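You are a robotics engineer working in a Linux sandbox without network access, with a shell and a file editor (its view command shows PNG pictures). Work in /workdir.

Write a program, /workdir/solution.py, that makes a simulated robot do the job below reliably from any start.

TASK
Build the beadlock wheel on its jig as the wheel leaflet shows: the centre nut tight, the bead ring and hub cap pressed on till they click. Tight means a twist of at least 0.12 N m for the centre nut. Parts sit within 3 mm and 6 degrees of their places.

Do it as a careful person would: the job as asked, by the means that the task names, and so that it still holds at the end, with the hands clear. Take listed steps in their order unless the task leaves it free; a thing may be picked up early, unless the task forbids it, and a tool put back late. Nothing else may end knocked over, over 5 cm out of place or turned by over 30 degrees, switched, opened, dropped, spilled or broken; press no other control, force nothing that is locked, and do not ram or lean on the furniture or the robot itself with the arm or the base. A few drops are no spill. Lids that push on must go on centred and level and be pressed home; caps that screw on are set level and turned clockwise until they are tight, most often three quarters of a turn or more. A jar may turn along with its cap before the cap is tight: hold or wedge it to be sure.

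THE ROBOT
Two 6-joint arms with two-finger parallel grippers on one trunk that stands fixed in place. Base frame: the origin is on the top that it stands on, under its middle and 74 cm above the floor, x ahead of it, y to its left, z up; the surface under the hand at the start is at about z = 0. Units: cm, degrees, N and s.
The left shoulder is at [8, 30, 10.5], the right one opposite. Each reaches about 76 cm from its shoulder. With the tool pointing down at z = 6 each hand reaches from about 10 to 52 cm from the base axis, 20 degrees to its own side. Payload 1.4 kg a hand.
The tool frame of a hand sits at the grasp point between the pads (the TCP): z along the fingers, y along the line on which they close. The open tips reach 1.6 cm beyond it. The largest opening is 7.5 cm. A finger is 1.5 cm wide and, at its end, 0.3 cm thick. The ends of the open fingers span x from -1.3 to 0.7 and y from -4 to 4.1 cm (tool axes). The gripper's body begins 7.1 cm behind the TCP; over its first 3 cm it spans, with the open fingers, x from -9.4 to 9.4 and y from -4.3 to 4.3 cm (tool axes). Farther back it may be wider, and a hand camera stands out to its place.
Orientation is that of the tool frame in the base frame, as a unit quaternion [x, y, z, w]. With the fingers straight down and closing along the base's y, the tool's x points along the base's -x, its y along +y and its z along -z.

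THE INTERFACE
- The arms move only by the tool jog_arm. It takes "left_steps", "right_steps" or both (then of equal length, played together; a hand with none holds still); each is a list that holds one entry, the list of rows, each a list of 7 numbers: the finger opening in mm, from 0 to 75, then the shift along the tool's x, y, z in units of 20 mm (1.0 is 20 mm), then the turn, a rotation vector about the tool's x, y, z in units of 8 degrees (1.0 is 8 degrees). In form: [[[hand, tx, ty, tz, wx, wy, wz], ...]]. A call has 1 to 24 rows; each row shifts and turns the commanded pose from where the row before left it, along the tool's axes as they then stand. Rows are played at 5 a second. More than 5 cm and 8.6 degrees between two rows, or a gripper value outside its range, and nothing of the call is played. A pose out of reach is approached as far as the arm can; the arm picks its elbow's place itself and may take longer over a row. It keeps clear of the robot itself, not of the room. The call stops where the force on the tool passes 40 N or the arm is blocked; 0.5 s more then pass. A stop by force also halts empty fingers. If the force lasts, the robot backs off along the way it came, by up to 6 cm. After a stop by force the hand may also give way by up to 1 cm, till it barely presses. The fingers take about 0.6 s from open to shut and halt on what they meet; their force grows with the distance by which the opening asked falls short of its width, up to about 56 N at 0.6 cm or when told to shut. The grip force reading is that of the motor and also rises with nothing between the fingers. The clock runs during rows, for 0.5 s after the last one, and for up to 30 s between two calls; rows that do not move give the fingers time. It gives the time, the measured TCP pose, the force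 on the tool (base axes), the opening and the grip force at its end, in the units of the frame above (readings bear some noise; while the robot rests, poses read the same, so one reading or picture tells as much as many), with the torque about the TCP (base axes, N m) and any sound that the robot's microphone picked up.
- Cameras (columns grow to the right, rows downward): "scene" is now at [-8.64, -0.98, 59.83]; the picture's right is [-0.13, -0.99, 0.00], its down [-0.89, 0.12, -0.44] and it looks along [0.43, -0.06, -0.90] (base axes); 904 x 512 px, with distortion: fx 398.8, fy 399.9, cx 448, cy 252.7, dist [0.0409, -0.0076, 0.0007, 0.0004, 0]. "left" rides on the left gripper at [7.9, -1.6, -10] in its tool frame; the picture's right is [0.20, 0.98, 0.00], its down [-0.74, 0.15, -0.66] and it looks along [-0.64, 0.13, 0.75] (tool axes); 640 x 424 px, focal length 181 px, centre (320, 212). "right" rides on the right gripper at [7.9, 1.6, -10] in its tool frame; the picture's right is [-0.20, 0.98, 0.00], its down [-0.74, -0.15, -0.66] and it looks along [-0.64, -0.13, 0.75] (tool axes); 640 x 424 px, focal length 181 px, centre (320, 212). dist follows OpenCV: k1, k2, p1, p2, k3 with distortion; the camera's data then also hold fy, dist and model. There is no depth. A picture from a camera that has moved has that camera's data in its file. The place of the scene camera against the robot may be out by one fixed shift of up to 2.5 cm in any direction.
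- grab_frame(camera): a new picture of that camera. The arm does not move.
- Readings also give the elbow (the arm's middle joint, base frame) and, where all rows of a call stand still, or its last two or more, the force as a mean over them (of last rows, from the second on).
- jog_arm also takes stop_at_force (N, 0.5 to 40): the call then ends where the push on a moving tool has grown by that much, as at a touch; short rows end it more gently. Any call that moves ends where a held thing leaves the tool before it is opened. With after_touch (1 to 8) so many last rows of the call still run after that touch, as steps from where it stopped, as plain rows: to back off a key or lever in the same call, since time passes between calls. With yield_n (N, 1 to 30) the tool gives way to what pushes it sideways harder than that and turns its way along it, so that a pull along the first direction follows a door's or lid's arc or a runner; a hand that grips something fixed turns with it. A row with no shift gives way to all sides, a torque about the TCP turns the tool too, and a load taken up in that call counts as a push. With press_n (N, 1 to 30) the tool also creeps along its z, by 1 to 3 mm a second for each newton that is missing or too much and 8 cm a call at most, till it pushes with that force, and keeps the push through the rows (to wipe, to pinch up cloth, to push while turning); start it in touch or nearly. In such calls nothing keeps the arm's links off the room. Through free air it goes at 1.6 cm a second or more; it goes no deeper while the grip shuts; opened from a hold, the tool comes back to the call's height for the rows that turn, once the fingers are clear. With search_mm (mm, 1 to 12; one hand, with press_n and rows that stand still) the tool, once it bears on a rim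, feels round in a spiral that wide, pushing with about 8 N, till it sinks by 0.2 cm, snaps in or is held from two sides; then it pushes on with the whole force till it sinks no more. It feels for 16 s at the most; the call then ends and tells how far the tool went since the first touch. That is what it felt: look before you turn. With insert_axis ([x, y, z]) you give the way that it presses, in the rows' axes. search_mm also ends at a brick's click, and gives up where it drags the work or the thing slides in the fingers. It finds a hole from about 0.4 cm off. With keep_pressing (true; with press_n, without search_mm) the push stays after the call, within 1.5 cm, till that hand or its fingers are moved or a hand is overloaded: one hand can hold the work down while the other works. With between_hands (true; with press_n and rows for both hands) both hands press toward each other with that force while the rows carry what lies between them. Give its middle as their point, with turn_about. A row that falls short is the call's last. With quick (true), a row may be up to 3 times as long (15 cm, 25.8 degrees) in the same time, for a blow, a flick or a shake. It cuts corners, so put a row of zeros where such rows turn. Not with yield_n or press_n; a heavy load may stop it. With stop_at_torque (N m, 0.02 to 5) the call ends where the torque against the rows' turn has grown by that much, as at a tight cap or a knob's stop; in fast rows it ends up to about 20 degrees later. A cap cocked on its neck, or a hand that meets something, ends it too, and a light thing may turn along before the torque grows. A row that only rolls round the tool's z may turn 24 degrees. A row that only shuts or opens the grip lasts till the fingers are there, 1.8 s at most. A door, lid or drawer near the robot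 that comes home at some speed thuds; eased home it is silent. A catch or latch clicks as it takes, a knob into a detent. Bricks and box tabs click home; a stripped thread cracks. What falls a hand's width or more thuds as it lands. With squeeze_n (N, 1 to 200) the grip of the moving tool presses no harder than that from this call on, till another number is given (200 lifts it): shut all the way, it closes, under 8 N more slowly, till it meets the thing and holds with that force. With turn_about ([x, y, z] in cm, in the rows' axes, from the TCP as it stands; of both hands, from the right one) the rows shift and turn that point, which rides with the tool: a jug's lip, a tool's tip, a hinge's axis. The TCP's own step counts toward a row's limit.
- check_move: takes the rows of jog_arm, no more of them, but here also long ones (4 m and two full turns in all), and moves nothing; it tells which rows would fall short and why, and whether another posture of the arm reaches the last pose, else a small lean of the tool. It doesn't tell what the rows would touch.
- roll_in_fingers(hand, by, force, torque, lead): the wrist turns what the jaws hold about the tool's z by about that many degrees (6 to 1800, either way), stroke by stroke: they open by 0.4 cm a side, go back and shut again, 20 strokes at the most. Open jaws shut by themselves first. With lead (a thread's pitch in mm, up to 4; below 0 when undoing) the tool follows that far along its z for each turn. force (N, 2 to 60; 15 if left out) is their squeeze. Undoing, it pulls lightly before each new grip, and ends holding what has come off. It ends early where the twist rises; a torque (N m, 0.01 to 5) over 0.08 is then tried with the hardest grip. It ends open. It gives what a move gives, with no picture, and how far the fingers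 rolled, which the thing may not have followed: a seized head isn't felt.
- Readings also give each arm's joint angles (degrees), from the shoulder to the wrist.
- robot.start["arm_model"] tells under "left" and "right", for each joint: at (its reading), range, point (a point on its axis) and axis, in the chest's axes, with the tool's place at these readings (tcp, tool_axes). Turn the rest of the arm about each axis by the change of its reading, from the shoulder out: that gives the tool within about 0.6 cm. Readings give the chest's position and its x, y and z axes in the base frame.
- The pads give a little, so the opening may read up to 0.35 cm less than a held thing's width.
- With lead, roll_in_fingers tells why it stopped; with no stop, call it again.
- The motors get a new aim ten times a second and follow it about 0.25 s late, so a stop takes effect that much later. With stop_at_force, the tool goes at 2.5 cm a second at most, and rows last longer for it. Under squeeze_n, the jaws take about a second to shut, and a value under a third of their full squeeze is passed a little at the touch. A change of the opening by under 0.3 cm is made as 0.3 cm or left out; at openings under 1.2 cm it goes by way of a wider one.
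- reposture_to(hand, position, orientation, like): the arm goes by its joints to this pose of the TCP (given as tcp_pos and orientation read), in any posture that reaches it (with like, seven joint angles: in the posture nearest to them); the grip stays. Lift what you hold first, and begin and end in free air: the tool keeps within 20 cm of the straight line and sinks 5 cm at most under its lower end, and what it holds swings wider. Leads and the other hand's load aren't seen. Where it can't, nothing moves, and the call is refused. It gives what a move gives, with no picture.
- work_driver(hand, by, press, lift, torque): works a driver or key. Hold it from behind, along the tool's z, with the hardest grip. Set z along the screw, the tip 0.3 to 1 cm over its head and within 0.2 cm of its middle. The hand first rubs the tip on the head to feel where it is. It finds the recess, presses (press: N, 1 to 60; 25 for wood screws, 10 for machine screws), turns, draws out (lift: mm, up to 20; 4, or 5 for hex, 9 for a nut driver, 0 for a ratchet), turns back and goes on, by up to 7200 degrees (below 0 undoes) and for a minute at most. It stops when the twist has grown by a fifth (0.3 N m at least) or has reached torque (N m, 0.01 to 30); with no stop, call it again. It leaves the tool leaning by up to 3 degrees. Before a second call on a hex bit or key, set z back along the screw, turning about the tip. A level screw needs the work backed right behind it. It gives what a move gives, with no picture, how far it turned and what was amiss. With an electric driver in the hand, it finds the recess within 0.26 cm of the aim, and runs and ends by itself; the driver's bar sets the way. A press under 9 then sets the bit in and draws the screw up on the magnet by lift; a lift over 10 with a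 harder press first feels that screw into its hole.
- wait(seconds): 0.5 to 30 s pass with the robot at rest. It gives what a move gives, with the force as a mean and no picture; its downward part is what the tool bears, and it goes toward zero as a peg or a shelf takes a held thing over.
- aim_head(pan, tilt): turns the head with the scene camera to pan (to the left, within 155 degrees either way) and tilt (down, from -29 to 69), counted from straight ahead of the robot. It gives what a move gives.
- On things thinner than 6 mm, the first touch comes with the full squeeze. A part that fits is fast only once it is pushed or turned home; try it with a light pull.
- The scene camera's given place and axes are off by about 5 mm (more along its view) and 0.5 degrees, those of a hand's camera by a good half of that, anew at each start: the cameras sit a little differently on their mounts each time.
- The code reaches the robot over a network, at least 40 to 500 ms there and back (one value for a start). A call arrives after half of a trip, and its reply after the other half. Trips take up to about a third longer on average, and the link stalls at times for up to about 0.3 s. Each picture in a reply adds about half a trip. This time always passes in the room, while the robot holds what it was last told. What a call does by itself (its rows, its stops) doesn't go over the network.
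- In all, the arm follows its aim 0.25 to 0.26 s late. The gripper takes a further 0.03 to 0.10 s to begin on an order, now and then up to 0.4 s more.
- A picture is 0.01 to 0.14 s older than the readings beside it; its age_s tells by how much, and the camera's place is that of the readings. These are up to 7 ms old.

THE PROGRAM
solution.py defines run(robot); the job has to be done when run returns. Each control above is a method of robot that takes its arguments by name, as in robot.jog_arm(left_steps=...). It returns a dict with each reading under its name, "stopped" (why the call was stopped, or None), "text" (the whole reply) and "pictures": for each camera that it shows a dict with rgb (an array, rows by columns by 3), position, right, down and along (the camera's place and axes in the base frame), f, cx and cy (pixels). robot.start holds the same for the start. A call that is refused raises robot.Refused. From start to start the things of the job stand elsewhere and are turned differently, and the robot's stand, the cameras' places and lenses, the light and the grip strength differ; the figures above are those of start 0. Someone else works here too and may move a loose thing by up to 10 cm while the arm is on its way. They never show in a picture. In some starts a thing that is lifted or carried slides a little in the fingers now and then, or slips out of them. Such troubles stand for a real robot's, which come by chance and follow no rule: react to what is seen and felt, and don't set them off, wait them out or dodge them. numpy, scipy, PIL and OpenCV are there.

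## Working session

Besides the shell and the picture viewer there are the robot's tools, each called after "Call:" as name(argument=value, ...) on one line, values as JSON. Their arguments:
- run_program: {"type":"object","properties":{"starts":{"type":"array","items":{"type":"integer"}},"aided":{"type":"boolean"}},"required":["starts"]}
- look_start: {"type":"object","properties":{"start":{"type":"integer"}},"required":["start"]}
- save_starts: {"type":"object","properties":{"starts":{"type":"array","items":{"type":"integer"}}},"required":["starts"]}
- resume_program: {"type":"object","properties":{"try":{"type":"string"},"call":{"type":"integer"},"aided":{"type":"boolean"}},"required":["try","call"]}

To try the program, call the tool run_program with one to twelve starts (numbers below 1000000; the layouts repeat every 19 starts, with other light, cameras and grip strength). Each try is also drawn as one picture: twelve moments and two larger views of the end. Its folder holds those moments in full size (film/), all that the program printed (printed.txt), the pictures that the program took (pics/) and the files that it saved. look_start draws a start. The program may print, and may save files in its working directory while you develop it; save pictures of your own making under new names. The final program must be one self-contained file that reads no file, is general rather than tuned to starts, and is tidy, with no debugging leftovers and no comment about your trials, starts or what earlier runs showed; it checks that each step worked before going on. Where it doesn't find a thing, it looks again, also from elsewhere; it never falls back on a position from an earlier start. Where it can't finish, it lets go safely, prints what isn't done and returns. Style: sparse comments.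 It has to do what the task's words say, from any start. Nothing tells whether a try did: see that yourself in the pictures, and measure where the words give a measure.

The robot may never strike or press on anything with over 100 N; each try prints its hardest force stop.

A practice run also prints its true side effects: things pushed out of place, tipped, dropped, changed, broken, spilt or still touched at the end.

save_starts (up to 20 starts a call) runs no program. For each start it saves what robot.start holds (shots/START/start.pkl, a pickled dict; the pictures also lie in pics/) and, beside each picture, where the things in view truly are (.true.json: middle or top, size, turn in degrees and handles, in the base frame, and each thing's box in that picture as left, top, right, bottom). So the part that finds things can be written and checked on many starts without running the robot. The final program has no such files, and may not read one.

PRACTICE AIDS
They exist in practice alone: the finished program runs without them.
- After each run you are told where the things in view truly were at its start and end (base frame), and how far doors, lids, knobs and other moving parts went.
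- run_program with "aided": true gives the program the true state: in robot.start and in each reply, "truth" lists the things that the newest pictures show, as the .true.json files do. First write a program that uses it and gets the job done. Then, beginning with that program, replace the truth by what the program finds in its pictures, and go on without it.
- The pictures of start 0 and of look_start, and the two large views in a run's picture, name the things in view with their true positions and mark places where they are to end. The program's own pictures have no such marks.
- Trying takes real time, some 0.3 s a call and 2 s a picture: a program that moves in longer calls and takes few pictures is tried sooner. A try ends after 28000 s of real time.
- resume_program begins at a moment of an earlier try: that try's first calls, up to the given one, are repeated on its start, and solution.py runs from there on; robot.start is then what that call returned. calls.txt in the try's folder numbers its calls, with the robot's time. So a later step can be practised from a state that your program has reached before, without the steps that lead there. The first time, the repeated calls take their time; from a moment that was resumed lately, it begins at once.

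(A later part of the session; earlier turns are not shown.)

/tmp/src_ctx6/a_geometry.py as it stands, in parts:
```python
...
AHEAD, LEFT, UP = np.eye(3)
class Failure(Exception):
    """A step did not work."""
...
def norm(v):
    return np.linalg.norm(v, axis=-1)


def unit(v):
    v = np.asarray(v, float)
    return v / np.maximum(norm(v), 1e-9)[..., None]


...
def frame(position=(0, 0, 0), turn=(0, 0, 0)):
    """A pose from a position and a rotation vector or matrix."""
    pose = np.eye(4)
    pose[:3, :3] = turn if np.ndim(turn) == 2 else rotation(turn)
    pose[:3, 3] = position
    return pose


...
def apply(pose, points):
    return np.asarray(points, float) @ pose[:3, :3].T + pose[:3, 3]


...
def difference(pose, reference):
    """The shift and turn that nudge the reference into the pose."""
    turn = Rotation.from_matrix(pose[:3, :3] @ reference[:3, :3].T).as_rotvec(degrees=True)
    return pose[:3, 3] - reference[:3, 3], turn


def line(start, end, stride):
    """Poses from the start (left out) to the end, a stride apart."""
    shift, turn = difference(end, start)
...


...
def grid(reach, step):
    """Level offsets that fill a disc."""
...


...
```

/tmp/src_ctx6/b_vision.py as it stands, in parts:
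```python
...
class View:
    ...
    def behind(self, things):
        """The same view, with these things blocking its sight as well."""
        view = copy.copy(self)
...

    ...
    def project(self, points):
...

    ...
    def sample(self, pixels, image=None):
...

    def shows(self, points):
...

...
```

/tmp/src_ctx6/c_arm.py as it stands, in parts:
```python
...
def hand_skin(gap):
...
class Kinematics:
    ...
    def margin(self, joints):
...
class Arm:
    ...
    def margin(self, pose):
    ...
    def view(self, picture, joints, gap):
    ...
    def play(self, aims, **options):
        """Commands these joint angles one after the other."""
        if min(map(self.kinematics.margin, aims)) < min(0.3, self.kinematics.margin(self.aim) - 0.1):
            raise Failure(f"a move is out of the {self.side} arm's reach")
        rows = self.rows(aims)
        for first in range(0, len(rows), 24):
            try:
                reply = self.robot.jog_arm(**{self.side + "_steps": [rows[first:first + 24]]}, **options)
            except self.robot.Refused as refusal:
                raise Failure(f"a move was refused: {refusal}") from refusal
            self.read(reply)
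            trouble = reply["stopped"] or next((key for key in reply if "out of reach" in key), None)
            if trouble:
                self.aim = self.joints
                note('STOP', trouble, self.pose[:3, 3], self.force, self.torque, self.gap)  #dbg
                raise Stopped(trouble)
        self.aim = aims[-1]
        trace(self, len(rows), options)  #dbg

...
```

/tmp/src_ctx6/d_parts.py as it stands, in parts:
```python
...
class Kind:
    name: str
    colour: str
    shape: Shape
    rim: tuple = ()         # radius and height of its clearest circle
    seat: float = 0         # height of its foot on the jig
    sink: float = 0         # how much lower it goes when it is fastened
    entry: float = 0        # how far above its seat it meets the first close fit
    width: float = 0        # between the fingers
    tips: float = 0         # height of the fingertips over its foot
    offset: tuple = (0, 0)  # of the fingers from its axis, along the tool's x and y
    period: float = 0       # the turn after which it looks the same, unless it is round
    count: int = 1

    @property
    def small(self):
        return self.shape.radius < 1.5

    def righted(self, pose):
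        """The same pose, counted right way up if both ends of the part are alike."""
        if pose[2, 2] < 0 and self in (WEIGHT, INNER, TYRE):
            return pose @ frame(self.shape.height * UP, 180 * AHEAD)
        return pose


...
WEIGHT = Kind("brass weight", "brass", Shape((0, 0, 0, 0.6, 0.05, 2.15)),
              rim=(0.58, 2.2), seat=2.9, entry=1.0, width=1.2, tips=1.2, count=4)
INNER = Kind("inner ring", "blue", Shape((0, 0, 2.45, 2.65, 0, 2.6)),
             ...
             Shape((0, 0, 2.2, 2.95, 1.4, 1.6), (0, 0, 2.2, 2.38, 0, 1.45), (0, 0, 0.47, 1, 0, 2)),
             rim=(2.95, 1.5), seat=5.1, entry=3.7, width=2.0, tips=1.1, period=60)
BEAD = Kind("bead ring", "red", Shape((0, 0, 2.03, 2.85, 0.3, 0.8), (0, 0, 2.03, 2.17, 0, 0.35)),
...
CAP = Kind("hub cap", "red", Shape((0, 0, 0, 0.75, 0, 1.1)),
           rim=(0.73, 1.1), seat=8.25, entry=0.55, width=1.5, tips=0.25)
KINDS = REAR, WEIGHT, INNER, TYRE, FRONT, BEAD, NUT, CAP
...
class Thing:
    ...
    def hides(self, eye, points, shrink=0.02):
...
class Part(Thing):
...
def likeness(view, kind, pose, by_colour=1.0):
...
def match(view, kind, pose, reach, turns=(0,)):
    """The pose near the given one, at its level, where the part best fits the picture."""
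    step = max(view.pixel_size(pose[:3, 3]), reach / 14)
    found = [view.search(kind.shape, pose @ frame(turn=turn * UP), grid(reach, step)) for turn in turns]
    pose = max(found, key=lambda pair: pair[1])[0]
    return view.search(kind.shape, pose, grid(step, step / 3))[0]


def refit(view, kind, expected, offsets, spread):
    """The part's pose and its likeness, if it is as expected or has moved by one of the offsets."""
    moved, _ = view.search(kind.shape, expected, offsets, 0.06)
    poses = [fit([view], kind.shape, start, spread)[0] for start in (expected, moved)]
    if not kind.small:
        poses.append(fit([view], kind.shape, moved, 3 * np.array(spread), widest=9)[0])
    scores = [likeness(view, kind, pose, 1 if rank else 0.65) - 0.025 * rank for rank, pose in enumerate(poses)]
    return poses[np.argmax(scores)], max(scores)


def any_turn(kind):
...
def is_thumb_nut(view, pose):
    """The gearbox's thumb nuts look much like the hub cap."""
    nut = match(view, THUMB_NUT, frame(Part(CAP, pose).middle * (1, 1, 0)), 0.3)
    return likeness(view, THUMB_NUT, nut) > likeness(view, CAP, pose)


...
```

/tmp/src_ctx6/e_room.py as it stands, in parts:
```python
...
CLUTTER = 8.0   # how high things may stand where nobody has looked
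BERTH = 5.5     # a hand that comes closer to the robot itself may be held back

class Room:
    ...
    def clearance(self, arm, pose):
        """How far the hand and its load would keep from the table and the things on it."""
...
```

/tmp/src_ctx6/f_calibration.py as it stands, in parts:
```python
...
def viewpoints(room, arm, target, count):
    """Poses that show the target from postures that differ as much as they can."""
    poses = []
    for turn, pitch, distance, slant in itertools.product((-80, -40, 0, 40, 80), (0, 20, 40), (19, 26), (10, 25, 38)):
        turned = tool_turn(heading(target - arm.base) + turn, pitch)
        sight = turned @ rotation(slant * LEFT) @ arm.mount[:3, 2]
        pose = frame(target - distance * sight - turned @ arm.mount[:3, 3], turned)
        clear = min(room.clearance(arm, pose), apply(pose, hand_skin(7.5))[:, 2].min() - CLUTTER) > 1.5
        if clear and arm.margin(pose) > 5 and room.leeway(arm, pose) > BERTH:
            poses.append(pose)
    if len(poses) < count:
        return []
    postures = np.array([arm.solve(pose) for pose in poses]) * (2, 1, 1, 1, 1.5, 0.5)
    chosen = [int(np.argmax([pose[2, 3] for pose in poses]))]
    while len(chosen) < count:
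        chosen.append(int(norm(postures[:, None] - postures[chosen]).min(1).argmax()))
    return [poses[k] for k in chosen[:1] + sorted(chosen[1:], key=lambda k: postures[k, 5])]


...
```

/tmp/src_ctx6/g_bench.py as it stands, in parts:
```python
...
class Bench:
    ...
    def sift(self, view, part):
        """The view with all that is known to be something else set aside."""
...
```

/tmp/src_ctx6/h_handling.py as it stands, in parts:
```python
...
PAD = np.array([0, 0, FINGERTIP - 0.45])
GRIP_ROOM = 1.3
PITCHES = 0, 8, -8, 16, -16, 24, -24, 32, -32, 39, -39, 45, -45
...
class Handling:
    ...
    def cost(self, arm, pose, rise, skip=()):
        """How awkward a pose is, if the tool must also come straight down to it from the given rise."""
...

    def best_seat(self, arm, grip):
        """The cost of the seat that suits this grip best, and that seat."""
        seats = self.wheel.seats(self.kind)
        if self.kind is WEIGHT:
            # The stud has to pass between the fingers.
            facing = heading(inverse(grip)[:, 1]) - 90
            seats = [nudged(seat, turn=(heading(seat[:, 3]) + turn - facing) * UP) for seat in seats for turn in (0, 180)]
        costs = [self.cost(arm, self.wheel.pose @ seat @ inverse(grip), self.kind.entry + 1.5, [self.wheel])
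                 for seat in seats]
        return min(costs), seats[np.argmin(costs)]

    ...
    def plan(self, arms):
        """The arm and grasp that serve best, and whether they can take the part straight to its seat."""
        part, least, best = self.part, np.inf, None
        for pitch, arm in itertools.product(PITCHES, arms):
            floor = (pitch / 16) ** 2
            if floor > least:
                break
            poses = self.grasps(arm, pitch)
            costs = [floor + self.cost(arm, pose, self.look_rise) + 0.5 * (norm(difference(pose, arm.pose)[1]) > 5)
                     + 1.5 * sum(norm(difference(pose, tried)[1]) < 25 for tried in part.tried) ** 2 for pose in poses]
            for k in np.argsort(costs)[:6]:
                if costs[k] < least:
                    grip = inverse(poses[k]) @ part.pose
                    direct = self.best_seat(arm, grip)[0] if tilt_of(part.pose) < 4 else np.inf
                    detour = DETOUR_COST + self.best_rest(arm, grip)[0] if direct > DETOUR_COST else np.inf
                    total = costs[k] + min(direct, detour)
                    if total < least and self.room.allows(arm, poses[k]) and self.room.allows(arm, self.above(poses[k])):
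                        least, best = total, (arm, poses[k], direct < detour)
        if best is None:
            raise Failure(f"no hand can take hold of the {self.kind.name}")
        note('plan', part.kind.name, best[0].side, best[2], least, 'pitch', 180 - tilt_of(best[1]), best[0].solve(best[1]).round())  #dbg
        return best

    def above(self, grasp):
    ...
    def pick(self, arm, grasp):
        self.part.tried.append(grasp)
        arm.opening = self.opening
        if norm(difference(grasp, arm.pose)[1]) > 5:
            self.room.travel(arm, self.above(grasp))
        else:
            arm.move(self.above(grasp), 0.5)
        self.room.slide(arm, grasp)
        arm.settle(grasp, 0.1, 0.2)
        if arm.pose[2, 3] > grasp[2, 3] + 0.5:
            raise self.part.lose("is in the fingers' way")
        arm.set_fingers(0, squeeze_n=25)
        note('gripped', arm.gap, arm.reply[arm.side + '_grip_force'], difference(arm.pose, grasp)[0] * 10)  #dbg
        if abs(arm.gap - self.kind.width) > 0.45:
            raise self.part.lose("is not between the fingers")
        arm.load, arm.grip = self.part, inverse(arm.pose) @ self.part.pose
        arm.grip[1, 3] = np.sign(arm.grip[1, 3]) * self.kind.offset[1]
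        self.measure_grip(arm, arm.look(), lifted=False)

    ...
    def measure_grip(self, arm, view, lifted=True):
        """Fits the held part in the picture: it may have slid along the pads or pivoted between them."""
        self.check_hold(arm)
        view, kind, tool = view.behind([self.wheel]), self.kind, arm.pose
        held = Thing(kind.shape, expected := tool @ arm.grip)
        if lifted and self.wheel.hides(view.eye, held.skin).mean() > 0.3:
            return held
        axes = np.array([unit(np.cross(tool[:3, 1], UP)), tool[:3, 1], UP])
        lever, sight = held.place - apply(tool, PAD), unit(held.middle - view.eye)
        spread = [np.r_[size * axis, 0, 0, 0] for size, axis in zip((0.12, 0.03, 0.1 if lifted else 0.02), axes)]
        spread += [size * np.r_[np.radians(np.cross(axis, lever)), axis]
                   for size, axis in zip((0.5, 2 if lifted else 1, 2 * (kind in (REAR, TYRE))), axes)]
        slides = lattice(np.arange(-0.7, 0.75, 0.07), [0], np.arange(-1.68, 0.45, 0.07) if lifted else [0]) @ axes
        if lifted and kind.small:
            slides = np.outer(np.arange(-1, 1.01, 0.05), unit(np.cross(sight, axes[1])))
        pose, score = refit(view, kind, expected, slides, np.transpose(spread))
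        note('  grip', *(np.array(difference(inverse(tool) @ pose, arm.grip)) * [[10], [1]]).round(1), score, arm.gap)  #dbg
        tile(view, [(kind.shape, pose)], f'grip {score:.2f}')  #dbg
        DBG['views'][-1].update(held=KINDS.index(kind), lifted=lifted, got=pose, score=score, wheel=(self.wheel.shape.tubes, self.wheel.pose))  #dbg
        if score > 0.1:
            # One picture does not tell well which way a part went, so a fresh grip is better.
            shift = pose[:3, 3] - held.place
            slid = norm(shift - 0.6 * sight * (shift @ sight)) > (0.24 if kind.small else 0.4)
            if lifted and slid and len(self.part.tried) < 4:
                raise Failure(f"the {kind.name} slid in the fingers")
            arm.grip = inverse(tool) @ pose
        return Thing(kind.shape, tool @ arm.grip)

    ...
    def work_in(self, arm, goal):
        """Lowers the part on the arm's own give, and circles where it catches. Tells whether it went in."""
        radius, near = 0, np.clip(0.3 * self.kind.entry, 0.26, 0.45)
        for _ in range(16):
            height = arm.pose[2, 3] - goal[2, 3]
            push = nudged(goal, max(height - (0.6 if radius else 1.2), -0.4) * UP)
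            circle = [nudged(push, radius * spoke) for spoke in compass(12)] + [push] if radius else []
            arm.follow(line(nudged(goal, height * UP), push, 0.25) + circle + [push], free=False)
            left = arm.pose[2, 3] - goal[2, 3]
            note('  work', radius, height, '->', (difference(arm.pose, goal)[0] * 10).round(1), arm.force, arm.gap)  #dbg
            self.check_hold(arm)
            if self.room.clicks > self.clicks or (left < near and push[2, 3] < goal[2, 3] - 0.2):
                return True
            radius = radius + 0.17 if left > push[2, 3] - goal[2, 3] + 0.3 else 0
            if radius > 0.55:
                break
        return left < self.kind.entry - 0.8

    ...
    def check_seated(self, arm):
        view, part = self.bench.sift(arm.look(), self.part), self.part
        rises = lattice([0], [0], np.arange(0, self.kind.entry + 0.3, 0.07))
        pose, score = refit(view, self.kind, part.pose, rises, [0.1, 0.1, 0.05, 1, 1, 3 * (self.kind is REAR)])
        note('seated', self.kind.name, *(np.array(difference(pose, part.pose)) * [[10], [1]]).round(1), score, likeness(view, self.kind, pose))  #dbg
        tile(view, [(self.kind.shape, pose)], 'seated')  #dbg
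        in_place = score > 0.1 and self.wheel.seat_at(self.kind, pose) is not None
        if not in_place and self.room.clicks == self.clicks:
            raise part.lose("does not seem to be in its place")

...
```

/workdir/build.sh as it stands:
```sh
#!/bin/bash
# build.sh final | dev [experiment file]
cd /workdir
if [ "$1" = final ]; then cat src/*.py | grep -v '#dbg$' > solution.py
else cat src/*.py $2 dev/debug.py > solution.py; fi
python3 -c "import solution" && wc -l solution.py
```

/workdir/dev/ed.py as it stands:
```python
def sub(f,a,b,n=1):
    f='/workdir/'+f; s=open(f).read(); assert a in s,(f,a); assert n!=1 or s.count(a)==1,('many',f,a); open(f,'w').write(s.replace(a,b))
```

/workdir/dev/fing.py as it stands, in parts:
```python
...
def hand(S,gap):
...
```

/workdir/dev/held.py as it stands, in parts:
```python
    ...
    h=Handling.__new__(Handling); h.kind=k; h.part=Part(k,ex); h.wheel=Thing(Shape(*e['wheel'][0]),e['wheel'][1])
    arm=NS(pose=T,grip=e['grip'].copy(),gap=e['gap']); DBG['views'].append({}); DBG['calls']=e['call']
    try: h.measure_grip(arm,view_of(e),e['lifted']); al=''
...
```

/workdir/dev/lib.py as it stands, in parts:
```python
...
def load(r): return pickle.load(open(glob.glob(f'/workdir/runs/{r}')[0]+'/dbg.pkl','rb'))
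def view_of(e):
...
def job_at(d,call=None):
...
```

```bash
cd /workdir && diff -rq src /tmp/src_ctx6; cd dev && cat lib.py mock.py ident.py | head -120; grep -n "track front\|track.*front" ../runs/034_*/notes.txt | cut -c1-170
```

```text
import glob,pickle,sys
import numpy as np
def run(r): pass
for _f in sorted(glob.glob('/workdir/src/*.py'))+['/workdir/dev/debug.py']: exec(compile(open(_f).read(),_f,'exec'))
def load(r): return pickle.load(open(glob.glob(f'/workdir/runs/{r}')[0]+'/dbg.pkl','rb'))
def view_of(e):
    p=dict(e['pic']); p['rgb']=cv2.imdecode(p['rgb'],1)
    v=View(p,e['pose'],[(hand_solid(e['gap']),e['tool'])] if e['side'] else []); v.call=e['call']; return v
def things(e):
    T=e['truth'] or []
    return (T.get('things') or [t for v in T.values() for t in v]) if isinstance(T,dict) else T
def job_at(d,call=None):
    return restore(None,d['states'][max(c for c in d['states'] if call is None or c<=call)])
def offset(d):
    "vision frame minus truth"
    tr=next(t['centre'] for e in d['views'] for t in things(e) if t['name']=='scrap tray')
    return job_at(d).bench.jig.place-(tr[0]-.95,tr[1]-34,0)
from lib import *
import lib, json
NM={'tyre':'crawler tyre'}
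class Mock:
    class Refused(Exception): pass
    def __init__(s,i):
        s.start=pickle.load(open(f'/workdir/shots/{i}/start.pkl','rb')); s.r=dict(s.start); s.n=0; s.width=0
        s.k={d:Kinematics(s.start['arm_model'][d],frame(s.start['chest position'])) for d in ('left','right')}; s.p={d:s.k[d].tool for d in s.k}
    def check_move(s,**k): s.checks+=1; return dict(text='')
    checks=0
    def jog_arm(s,left_steps=None,right_steps=None,**o):
        d='left' if left_steps else 'right'; DBG['calls']+=1
        for r in (left_steps or right_steps)[0]:
            assert norm(np.array(r[1:4]))*2<5 and norm(np.array(r[4:]))*8<8.6
            s.p[d]=s.p[d]@frame(np.array(r[1:4])*2,np.array(r[4:])*8); s.n+=1
        q=s.k[d].solve(s.p[d]); s.r.update({d+'_tcp_pos':s.p[d][:3,3],d+'_orientation':Rotation.from_matrix(s.p[d][:3,:3]).as_quat(),d+'_joint angles':np.insert(q,2,0),d+'_finger_gap':max(r[0]/10,s.width)})
        return dict(s.r)
def make(i):
    m=Mock(i); job=Job(m); b=job.bench; T={}
    for c in ('scene','left','right'):
        for t in json.load(open(f'/workdir/shots/{i}/pics/000_{c}.true.json'))['things']: T[t['name'],tuple(t['centre'])]=t
    tr=next(t['centre'] for t in T.values() if t['name']=='gearbox leaflet'); J=frame([tr[0]-33.85,tr[1]-49.5,0])
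    for a in job.room.arms: job.room.park(a)
    b.jig.pose=b.wheel.pose=J; b.workers=[a for a in job.room.arms if viewpoints(job.room,a,J[:3,3]+UP,10)]; job.room.things+=[b.jig,b.wheel]
    lib.tally=lambda v,k,m,*a:[(frame([*t['centre'][:2],0],(t['yaw'])*UP),1) for t in T.values() if t['name']==NM.get(k.name,k.name)]
    b.survey([],KINDS); return m,job
if __name__=='__main__':
  for i in map(int,sys.argv[1:] or range(19)):
    m,job=make(i); b,room=job.bench,job.room; out=[]; t=time.time()
    for k in KINDS:
        for part in [p for p in b.loose if p.kind is k]:
          for _ in range(3):
            try:
                h=Handling(b,part); arm,g,direct=h.plan(); c=float(DBG['notes'][-1].split(' pitch')[0].split()[-1]); room.make_way(arm); arm.opening=7.5; m.width=0
                cl=room.elbow_room(apply(g,hand_skin(h.opening)),[part])
                room.travel(arm,nudged(g,h.look_rise*UP)); room.slide(arm,g); m.width=k.width; arm.set_fingers(0); lw=room.leeway(arm,g); arm.load=part; arm.grip=inverse(arm.pose)@part.pose
                out.append(f"{k.name[:2]}:{arm.side[0]}{np.degrees(np.arcsin(-g[2,0])):.0f}"+(f"c{c:.0f}" if c>5 else '')+(f"!{cl:.1f}" if cl<1 else '')+(f"L{lw:.1f}" if lw<4.5 else ''))
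                if not direct: h.put_down(arm); out.append(f'->{part.place[:2].round()}'); continue
                seat=h.best_seat(arm,arm.grip)[1]; goal=b.wheel.pose@seat@inverse(arm.grip); room.travel(arm,nudged(goal,(k.entry+.6)*UP)); arm.move(goal); arm.load=None; room.things.remove(part); b.wheel.add(k,seat); room.rise(arm)
            except Failure as e: out.append(f'{k.name}: {e}'); arm.load=None
            break
    print(i,''.join(a.side[0] for a in b.workers),*out,m.n,m.checks,round(time.time()-t))
"re-run identify offline: ident.py PATTERN [kind] [max sets]"
from lib import *
NM={'tyre':'crawler tyre'}; ims=[]
for r in sorted(glob.glob(f'/workdir/runs/{sys.argv[1]}/dbg.pkl')):
    r=r.split('/')[-2]; d=load(r); n=0
    calls=sorted({int(l[1:l.index(']')]) for l in d['notes'] if ' located ' in l or ' looked ' in l})
    for c in calls:
        b=job_at(d,c-1).bench; part=next((t for t in b.room.things if getattr(t,'lost',0)),None)
        if part is None or (len(sys.argv)>2 and not re.search(sys.argv[2],part.kind.name)): continue
        if len(sys.argv)>3 and (n:=n+1)>int(sys.argv[3]): break
        b.room.things.remove(part); E=[e for e in d['views'] if e['call']<=c][-4:]; V=[view_of(e) for e in E]; k=part.kind
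        ts=[t for e in E for t in things(e) if t['name']==NM.get(k.name,k.name)]; off=offset(d)
        ts=[t for t in ts if all(norm(t['centre']+off-p.middle)>1 for p in b.loose+b.wheel.on_top if p.kind is k)]
        t0=time.time(); p=b.identify(V,part)
        print(r[-7:],c,'truth',*([(np.array(ts[-1]['centre'])+off).round(1),ts[-1]['tilt']] if ts else ['?']),'OK ' if p is not None else 'no ',DBG['notes'][-1][14:],round(time.time()-t0))
        if p is not None: ims+=[label(overlay(v,[(k.shape,p)],250),f'{r} {c}') for v in V]
if ims: sheet(ims[:32],8,'/workdir/v/a.png')
../runs/034_start12/notes.txt:129:[203]   track front rim half [-0.1   0.28  0.  ] [ 0.    0.   -1.24] 0.29 0.29 20
../runs/034_start14/notes.txt:157:[256]   track front rim half [0.01 0.04 0.  ] [ 0.    0.   24.52] 0.33 0.33 21
../runs/034_start14/notes.txt:183:[304]   track front rim half [-0.11  0.83  0.  ] [  0.     0.   -14.09] 0.44 0.44 24
../runs/034_start14/notes.txt:204:[328]   track front rim half [0.24 0.65 0.  ] [  0.     0.   -16.15] 0.19 0.19 17
../runs/034_start14/notes.txt:215:[350]   track front rim half [0.76 0.1  0.  ] [ 0.   -0.   12.91] 0.15 0.15 17
../runs/034_start14/notes.txt:225:[372]   track front rim half [-0.04  0.08  0.  ] [-0.   -0.   -3.44] 0.23 0.23 17
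../runs/034_start15/notes.txt:191:[317]   track front rim half [ 0.01 -0.    0.  ] [  0.     0.   -25.55] 0.25 0.25 17
../runs/034_start15/notes.txt:200:[343]   track front rim half [-0.1   0.09  0.  ] [0.   0.   3.88] 0.19 0.19 17
../runs/034_start16/notes.txt:70:[149]   track front rim half [0.21 0.33 0.  ] [0.  0.  0.9] 0.34 0.34 20
../runs/034_start16/notes.txt:190:[328]   track front rim half [-0.11  0.06  0.  ] [  0.     0.   -29.78] 0.26 0.26 17
../runs/034_start16/notes.txt:234:[453]   track front rim half [-0.53 -0.52  0.  ] [-3.72  6.1  18.68] 0.20 0.20 19
../runs/034_start16/notes.txt:255:[498]   track front rim half [ 0.1  -0.15  0.  ] [ 0.71  8.77 14.44] 0.27 0.27 17
../runs/034_start17/notes.txt:86:[143]   track front rim half [-0.03  0.11  0.  ] [ 0.    0.   -0.05] 0.34 0.34 18
../runs/034_start17/notes.txt:105:[166]   track front rim half [0.05 0.02 0.  ] [0.   0.   0.95] 0.36 0.36 19
../runs/034_start17/notes.txt:185:[306]   track front rim half [0.21 0.2  0.  ] [  0.     0.   -29.86] 0.21 0.21 17
../runs/034_start17/notes.txt:194:[333]   track front rim half [-0.03  0.02  0.  ] [  0.98  -3.44 -29.14] 0.17 0.17 17
../runs/034_start17/notes.txt:202:[347]   track front rim half [-0.17  0.01  0.  ] [ 0.   -0.   20.98] 0.24 0.24 17
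../runs/034_start6/notes.txt:49:[101]   track front rim half [0.05 0.1  0.  ] [ 0.    0.   11.56] 0.26 0.26 15
../runs/034_start6/notes.txt:390:[506]   track front rim half [-0.01 -0.    0.  ] [  0.     0.   -12.52] 0.25 0.25 17
```

```bash
cd /workdir/dev && grep -h "blocked" ../runs/03[34]_*/notes.txt | grep STOP | sed -E 's/the commanded.*one//' | cut -c1-190 | head -20; cat > t.py <<'E'
from lib import *
d=load('034_start12'); job=job_at(d); print(job.room.arms[0].kinematics.limits.T, job.bench.jig.place)
e=[e for e in d['views'] if not e['side']][0]; v=view_of(e)
xs,ys=np.arange(70,-10,-.15),np.arange(70,-80,-.15)
P=np.stack(np.meshgrid(xs,ys,0,indexing='ij'),-1)[:,:,0]; im=v.sample(v.project(P)).astype('u1')[...,::-1].copy()
for y in range(-70,70,10): cv2.line(im,(int((70-y)/.15),0),(int((70-y)/.15),20),(0,255,255)); cv2.putText(im,str(y),(int((70-y)/.15),32),0,.4,(0,255,255))
cv2.imwrite('/workdir/v/a.png',im)
G={}
for f in glob.glob('/workdir/runs/0[23]*/notes.txt'):
    k=None
    for l in open(f):
        if '] plan ' in l: k=l.split('plan ')[1][:6]
        if 'gripped' in l: G.setdefault(k,[]).append(float(l.split()[2]))
for k,v in G.items(): print(k,len(v),np.percentile(v,[0,3,10,25,50,75,90,97,100]))
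E
python3 t.py
```

```text
[264] STOP stopped in row 8 (right hand): the arm was blocked;  [ 43.03 -46.18  15.61] [-1.8  0.  -0.4] [0.01 0.04 0.03] 7.50
[287] STOP stopped in row 11 (right hand): the arm was blocked;  [ 40.53 -45.31  14.29] [-1.3  1.4 -1.1] [ 0.   -0.04 -0.02] 7.50
[310] STOP stopped in row 8 (right hand): the arm was blocked;  [ 42.57 -46.03  15.22] [-0.1 -0.1  0.6] [-0.01 -0.01  0.02] 7.50
[333] STOP stopped in row 10 (right hand): the arm was blocked;  [ 41.49 -45.47  14.57] [-0.7  1.2 -1.4] [-0.04 -0.03 -0.01] 7.50
[356] STOP stopped in row 9 (right hand): the arm was blocked;  [ 41.59 -45.7   14.82] [ 0.1  0.4 -0.4] [-0.01  0.01 -0.01] 7.50
[379] STOP stopped in row 10 (right hand): the arm was blocked;  [ 40.44 -45.28  14.48] [ 0.1  0.8 -0.5] [0.02 0.02 0.04] 7.50
[402] STOP stopped in row 10 (right hand): the arm was blocked;  [ 40.76 -45.33  14.4 ] [-0.4 -0.1 -0.6] [0.02 0.01 0.  ] 7.50
[425] STOP stopped in row 11 (right hand): the arm was blocked;  [ 40.44 -45.17  14.24] [-0.2  0.2  0.1] [-0.01  0.02 -0.01] 7.50
[[-148.  -88.    2.  -88.    2. -118.]
 [ 173.  118.  175.   88.  178.  118.]] [30.02 -6.12 -0.  ]
rear r 37 [4.69 4.69 4.69 4.71 4.72 4.73 4.74 5.4  5.42]
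brass  114 [1.05 1.06 1.06 1.08 1.08 1.09 1.09 1.09 1.12]
inner  23 [5.26 5.26 5.26 5.28 5.29 5.3  5.31 5.31 5.32]
tyre l 43 [3.27 3.29 3.35 3.38 3.43 3.46 3.47 3.52 3.56]
tyre r 7 [3.38 3.39 3.4  3.43 3.44 3.47 3.49 3.5  3.51]
front  27 [1.78 1.78 1.79 1.8  1.84 1.88 1.9  1.9  1.92]
bead r 27 [0.   0.   4.74 5.61 5.66 5.68 5.69 5.7  5.7 ]
centre 19 [1.25 1.63 1.98 1.98 2.05 2.08 2.1  2.11 2.11]
hub ca 21 [1.38 1.38 1.38 1.39 1.4  1.42 1.88 1.88 1.88]
```

View /workdir/v/a.png

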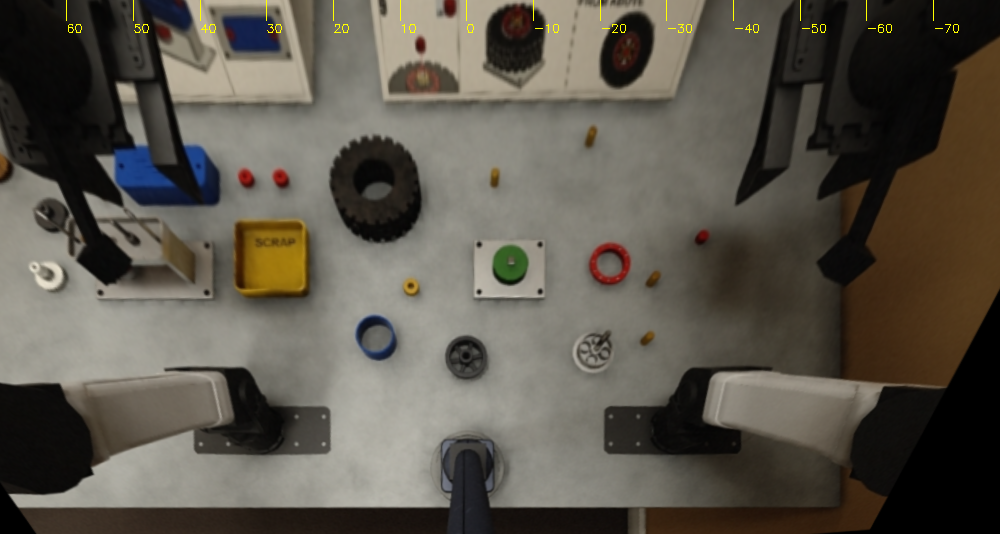

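```bash
cd /workdir; diff -rq src /tmp/src_ctx6; grep "left the tool" runs/*/notes.txt | grep STOP | sed -E 's/the commanded.*one//; s/notes.txt//' | cut -c1-170; echo; grep "slid in\|slipped" runs/*/notes.txt | cut -c1-120; ls runs | wc -l
```

```text
runs/015_start2/:[179] STOP stopped in row 9 (left hand): the held thing left the tool;  [35.52 18.36 10.81] [ 0.2 -0.3  0.4]
runs/024_start2/:[194] STOP stopped in row 6 (left hand): the held thing left the tool;  [32.13 10.71  8.27] [-0.3  1.3 -0.3] [ 0.01  0.02 -0.03] 0.00
runs/025_start4/:[115] STOP stopped in row 7 (right hand): the held thing left the tool;  [37.57  0.22  9.18] [-2.2  0.  -0.8] [-0.01  0.01 -0.02] 0.43
runs/026_start8/:[112] STOP stopped in row 14 (right hand): the held thing left the tool;  [38.61 -1.36  9.82] [ 1.3 -0.2  0. ] [-0.02 -0.01  0.04] 0.00
runs/034_start17/:[267] STOP stopped in row 3 (left hand): the held thing left the tool;  [32.39 24.94  5.78] [0.7 0.7 0.9] [-0.02 -0.03  0.  ] 0.93

runs/029_start10/notes.txt:[89] TROUBLE the brass weight slid in the fingers
runs/029_start10/notes.txt:[122] TROUBLE the brass weight slid in the fingers
runs/029_start10/notes.txt:[213] TROUBLE the brass weight slid in the fingers
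runs/029_start10/notes.txt:[243] TROUBLE the brass weight slid in the fingers
runs/029_start11/notes.txt:[166] TROUBLE the inner ring slid in the fingers
runs/029_start11/notes.txt:[395] TROUBLE the hub cap slid in the fingers
runs/029_start13/notes.txt:[134] TROUBLE the brass weight slid in the fingers
runs/029_start13/notes.txt:[152] TROUBLE the brass weight slid in the fingers
runs/029_start18/notes.txt:[111] TROUBLE the brass weight slid in the fingers
runs/029_start18/notes.txt:[154] TROUBLE the brass weight slid in the fingers
runs/029_start18/notes.txt:[174] TROUBLE the brass weight slid in the fingers
runs/033_start4/notes.txt:[298] TROUBLE the tyre slid in the fingers
runs/033_start4/notes.txt:[630] TROUBLE the hub cap slid in the fingers
runs/033_start4/notes.txt:[650] TROUBLE the hub cap slid in the fingers
runs/033_start4/notes.txt:[670] TROUBLE the hub cap slid in the fingers
71
```

```bash
cd /workdir/dev && cat > t.py <<'E'
from ed import sub
H='src/h_handling.py'
sub(H,'''        if lifted and kind.small:
            slides = np.outer(np.arange(-1, 1.01, 0.05), unit(np.cross(sight, axes[1])))
''','''        if lifted and kind.small:
            # Neither its tilt nor its distance from the camera shows.
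            across = unit(np.cross(sight, axes[1]))
            spread = [np.r_[0.12 * across, 0, 0, 0], np.r_[0.03 * axes[1], 0, 0, 0]]
            slides = np.outer(np.arange(-1, 1.01, 0.05), across)
''')
sub(H,'''        radius, near = 0, np.clip(0.3 * self.kind.entry, 0.26, 0.45)''','''        radius, near = 0, np.clip(0.45 * self.kind.entry, 0.26, 0.45)''')
sub(H,'''        return left < self.kind.entry - 0.8''','''        return left < max(self.kind.entry - 0.8, 0.65 * self.kind.entry)''')
sub(H,'''            costs = [floor + self.cost(arm, pose, self.look_rise) + 0.5 * (norm(difference(pose, arm.pose)[1]) > 5)
                     + 1.5 * sum(norm(difference(pose, tried)[1]) < 25 for tried in part.tried) ** 2 for pose in poses]
''','''            costs = [floor + self.grasp_cost(arm, pose) for pose in poses]
''')
sub(H,'''    def best_seat(self, arm, grip):''','''    def grasp_cost(self, arm, grasp):
        """Adds for a turn of the hand, a blocked sight of the part and like grasps that have been tried."""
        turned = norm(difference(grasp, arm.pose)[1]) > 5
        hidden = self.wheel.hides(apply(self.above(grasp), arm.mount[:3, 3]), self.part.skin).mean()
        repeats = sum(norm(difference(grasp, tried)[1]) < 25 for tried in self.part.tried)
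        return self.cost(arm, grasp, self.look_rise) + 0.5 * turned + 4 * hidden + 1.5 * repeats ** 2

    def best_seat(self, arm, grip):''')
sub(H,"GRIP_ROOM = 1.3","GRIP_ROOM = 1.4")
sub(H,"        if abs(arm.gap - self.kind.width) > 0.45:","        if abs(arm.gap - self.kind.width) > min(0.22 * self.kind.width, 0.45):")
sub(H,"in_place = score > 0.1 and","in_place = score > 0.06 and")
D='src/d_parts.py'
sub(D,"entry=1.0, width=1.2,","entry=1.0, width=1.1,")
sub(D,"entry=3.7, width=2.0,","entry=3.7, width=1.9,")
sub(D,"entry=0.55, width=1.5,","entry=0.55, width=1.4,")
sub(D,"    width: float = 0        # between the fingers","    width: float = 0        # as the fingers read it")
sub(D,"pose @ frame(turn=turn * UP), grid(reach, step)) for turn in turns]","pose @ frame(turn=turn * UP), grid(reach, step), 0.03) for turn in turns]")
sub('src/c_arm.py','''        if min(map(self.kinematics.margin, aims)) < min(0.3, self.kinematics.margin(self.aim) - 0.1):
            raise Failure(f"a move is out of the {self.side} arm's reach")
''','''        if min(map(self.kinematics.margin, aims)) < -1.9:
            raise Failure(f"a move is out of the {self.side} arm's reach")
        aims = np.clip(aims, *(self.kinematics.limits + (0.3, -0.3)).T)
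''')
sub('src/f_calibration.py','''        clear = min(room.clearance(arm, pose), apply(pose, hand_skin(7.5))[:, 2].min() - CLUTTER) > 1.5
''','''        hand = apply(pose, hand_skin(7.5))
        clear = min(room.clearance(arm, pose), hand[:, 2].min() - CLUTTER, ELBOW_ROOM - np.abs(hand[:, 1]).max()) > 1.5
'''.replace('ELBOW_ROOM','FLANK'))
sub('src/e_room.py','''BERTH = 5.5 ''','''FLANK = 44.0    # how far to the side the robot itself reaches; a wall may stand beyond
BERTH = 5.5 ''')
E
python3 t.py && for p in '029_*' '03[0-4]_*'; do python3 held.py "$p"; done 2>&1 | cut -c1-150
```

```text
029_start11 166 inner  true [ 2.8 -0.7 15.3] seen [ 3.1 -0.1 14.8] 0.16  slid in the fingers
029_start11 395 hub ca true [ 1.7  0.2 -1. ] seen [ 0.3 -0.1  0.2] 0.1 
029_start9 369 hub ca true [1.2 0.3 0.3] seen [0.2 0.1 0.1] 0.09 
bead r 0 5 [-1.  -1.7 -0.5 -0.3  0.1 -0.3 30.1] [0.7 0.5 0.4] 28.0
bead r 1 8 [ 0.1 -0.2  0.   0.7  0.  -0.9 36.3] [1.1 0.2 1.7] 33.0
brass  0 32 [-0.1 -0.4 -0.  -0.5 -0.   0.  29.1] [1.8 0.4 0.3] 12.0
brass  1 43 [ 0.9 -0.  -0.3 -0.   0.  -0.  31.7] [1.5 0.5 1.1] 15.0
centre 0 3 [-1.9 -0.2  0.  -0.8 -0.2 -0.1 37.9] [1.8 0.2 0.1] 27.0
centre 1 3 [ 0.6 -0.3  0.3  0.1  0.   0.1 33.4] [0.9 0.1 0.7] 21.0
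front  0 4 [ 3.1 -0.3 -0.   0.3  0.1 -0.5 23.3] [0.6 0.3 0.5] 21.0
front  1 4 [ 0.   0.1  0.3  0.5 -0.1 -0.5 24. ] [0.7 0.3 1.4] 21.0
hub ca 0 4 [ 0.7  1.1 -1.  -1.2  0.1  0.  33.2] [2.7 0.1 0.2] 16.0
hub ca 1 4 [ 1.4  0.2 -0.5  0.2 -0.   0.1 15.3] [0.3 0.1 0.2] 9.0
inner  0 5 [ 3.2 -1.1  0.  -0.5  0.2  0.1 31.4] [0.8 0.3 0.4] 26.0
inner  1 5 [ 0.4 -0.6  0.4  0.3  0.1 -0.5 32.9] [ 3.1  0.3 14.8] 16.0
rear r 0 6 [-0.8 -0.4  0.  -0.2 -0.   0.1 29.4] [0.6 0.5 0.6] 20.0
rear r 1 7 [-0.2  0.  -0.  -0.3 -0.1  0.4 32. ] [0.5 0.2 1. ] 18.0
tyre 0 4 [ 0.5  1.   0.   0.1  0.1 -0.1 37.3] [1.  0.6 0.3] 35.0
tyre 1 4 [-0.6 -0.6  0.4  0.  -0.1  0.1 34.5] [0.9 0.4 0.2] 33.0
Traceback (most recent call last):
  File "/workdir/dev/slides.py", line 5, in held_cases
    r=r.split('/')[-2]; d=load(r); off=offset(d)
                                       ~~~~~~^^^
  File "/workdir/dev/lib.py", line 16, in offset
    tr=next(t['centre'] for e in d['views'] for t in things(e) if t['name']=='scrap tray')
StopIteration

The above exception was the direct cause of the following exception:

Traceback (most recent call last):
  File "/workdir/dev/held.py", line 5, in <module>
    for r,e,k,c,mid,t in held_cases(sys.argv[1]):
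                         ~~~~~~~~~~^^^^^^^^^^^^^
RuntimeError: generator raised StopIteration
```

```bash
cd /workdir && diff -rq src /tmp/src_ctx6; cd dev && cat > t.py <<'E'
from ed import sub
D='src/d_parts.py'
sub(D,'''    scores = [likeness(view, kind, pose, 1 if rank else 0.65) - 0.025 * rank for rank, pose in enumerate(poses)]
    return poses[np.argmax(scores)], max(scores)
''','''    scores = [likeness(view, kind, pose, 1 if rank else 0.65) - 0.025 * rank for rank, pose in enumerate(poses)]
    best = np.argmax(scores) if max(scores) > 1.35 * scores[0] else 0
    return poses[best], scores[best]
''')
sub(D,"frame(Part(CAP, pose).middle * (1, 1, 0)), 0.3)","frame(Part(CAP, pose).middle * (1, 1, 0)), 0.8)")
E
python3 t.py && for p in '029_*' '03[34]_*'; do python3 held.py "$p" | grep start; done 2>&1 | cut -c1-150; cd .. && ./build.sh final
```

```text
Files src/c_arm.py and /tmp/src_ctx6/c_arm.py differ
Files src/d_parts.py and /tmp/src_ctx6/d_parts.py differ
Files src/e_room.py and /tmp/src_ctx6/e_room.py differ
Files src/f_calibration.py and /tmp/src_ctx6/f_calibration.py differ
Files src/h_handling.py and /tmp/src_ctx6/h_handling.py differ
029_start11 166 inner  true [ 2.8 -0.7 15.3] seen [ 3.1 -0.1 14.8] 0.16  slid in the fingers
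029_start11 395 hub ca true [ 1.7  0.2 -1. ] seen [ 0.3 -0.1  0.2] 0.1 
029_start5 139 brass  true [-10.1  -5.5  -0. ] seen [ 0.3 -0.1  0. ] 0.1 
029_start9 369 hub ca true [1.2 0.3 0.3] seen [0.2 0.1 0.1] 0.09 
033_start4 625 hub ca true [-0.2 -0.4  0.1] seen [-0.9  0.  -0.6] 0.07 
033_start4 650 hub ca true [ 0.1 -0.7  0.1] seen [ 8.6 -0.   5.9] 0.1 
033_start4 667 hub ca true [ 0.9  2.2 -0.5] seen [-0.3 -0.2  0. ] 0.09 
033_start4 670 hub ca true [-0.2  0.1  0.1] seen [ 0.  -0.1  0. ] 0.08 
034_start6 182 brass  true [-1.3  3.1 -0. ] seen [-0.1 -0.1 -0. ] 0.09 
034_start6 964 hub ca true [ 268.8 -131.9 -213.5] seen [-0.  -0.1  0.1] 0.06 
1843 solution.py
```

```bash
cd /workdir/dev && cat > t.py <<'E'
from ed import sub
sub('src/h_handling.py',"view, kind, tool = view.behind([self.wheel]), self.kind, arm.pose","view, kind, tool = self.bench.sift(view, self.part), self.kind, arm.pose")
sub('dev/held.py',"    arm=NS(pose=T","""    b=job_at(D.setdefault(r,None) or D.__setitem__(r,load(r)) or D[r],e['call']).bench; b.room.things=[x for x in b.room.things if getattr(x,'kind',0) is not k]; h.bench=b
    arm=NS(pose=T""")
sub('dev/held.py',"S={}\n","S={}; D={}\n")
E
python3 t.py && for p in '029_*' '03[34]_*'; do python3 held.py "$p" | grep "start\|^hub\|^brass\|^centre"; done 2>&1 | cut -c1-150
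```

```text
029_start11 166 inner  true [ 2.8 -0.7 15.3] seen [ 3.1 -0.1 14.8] 0.16  slid in the fingers
029_start11 395 hub ca true [ 1.7  0.2 -1. ] seen [ 0.3 -0.1  0.2] 0.08 
029_start5 139 brass  true [-10.1  -5.5  -0. ] seen [ 0.3 -0.1  0. ] 0.1 
029_start9 369 hub ca true [1.2 0.3 0.3] seen [0.2 0.1 0.1] 0.05 
brass  0 32 [-0.1 -0.4 -0.  -0.4 -0.1  0.  29.1] [1.8 0.4 0.3] 10.0
brass  1 43 [ 0.9 -0.  -0.3 -0.   0.  -0.  30.6] [0.9 0.5 0.6] 15.0
centre 0 3 [-1.9 -0.2  0.  -0.5  0.  -0.  37.9] [0.8 0.2 0.1] 24.0
centre 1 3 [ 0.6 -0.3  0.3  0.1  0.   0.1 33.4] [0.9 0.1 0.7] 21.0
hub ca 0 4 [ 0.7  1.1 -1.  -1.2  0.1  0.  33.2] [2.7 0.1 0.2] 16.0
hub ca 1 4 [ 1.4  0.2 -0.5  0.2 -0.   0.1 12.2] [0.3 0.1 0.2] 5.0
033_start4 625 hub ca true [-0.2 -0.4  0.1] seen [-0.2 -0.  -0.1] 0.01 
033_start4 630 hub ca true [ 0.6 -0.2  0.6] seen [ 0. -0.  0.] 0.09 
033_start4 650 hub ca true [ 0.1 -0.7  0.1] seen [ 8.6 -0.   5.9] 0.05 
033_start4 667 hub ca true [ 0.9  2.2 -0.5] seen [-0.3 -0.2  0. ] 0.09 
033_start4 670 hub ca true [-0.2  0.1  0.1] seen [ 0.  -0.1  0. ] 0.07 
034_start6 182 brass  true [-1.3  3.1 -0. ] seen [-0.1 -0.1 -0. ] 0.09 
034_start6 964 hub ca true [ 268.8 -131.9 -213.5] seen [-0.  -0.1  0.1] 0.06 
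brass  0 38 [ 0.9 -0.1 -0.  -0.3 -0.1  0.  34. ] [1.5 0.5 1. ] 9.0
brass  1 44 [ 0.8  0.1 -0.3 -0.   0.  -0.  30.4] [0.6 0.3 0.4] 17.0
centre 0 7 [-1.   0.1 -0.  -0.1  0.2 -0.  37.8] [0.4 0.3 0.1] 19.0
centre 1 19 [-0.7 -0.   1.2  0.  -0.   0.  39.5] [0.3 0.2 0.2] 21.0
hub ca 0 10 [  2.6 -66.8  -0.2  -0.3   0.   -0.   25.1] [1.  0.3 0.2] 6.0
hub ca 1 5 [ 0.1 -0.2  0.1  0.  -0.   0.   6.6] [8.6 0.1 5.9] 1.0
```

```bash
cd /workdir && ./build.sh dev && grep -c TESTDROP solution.py
```

```text
1956 solution.py
0
```

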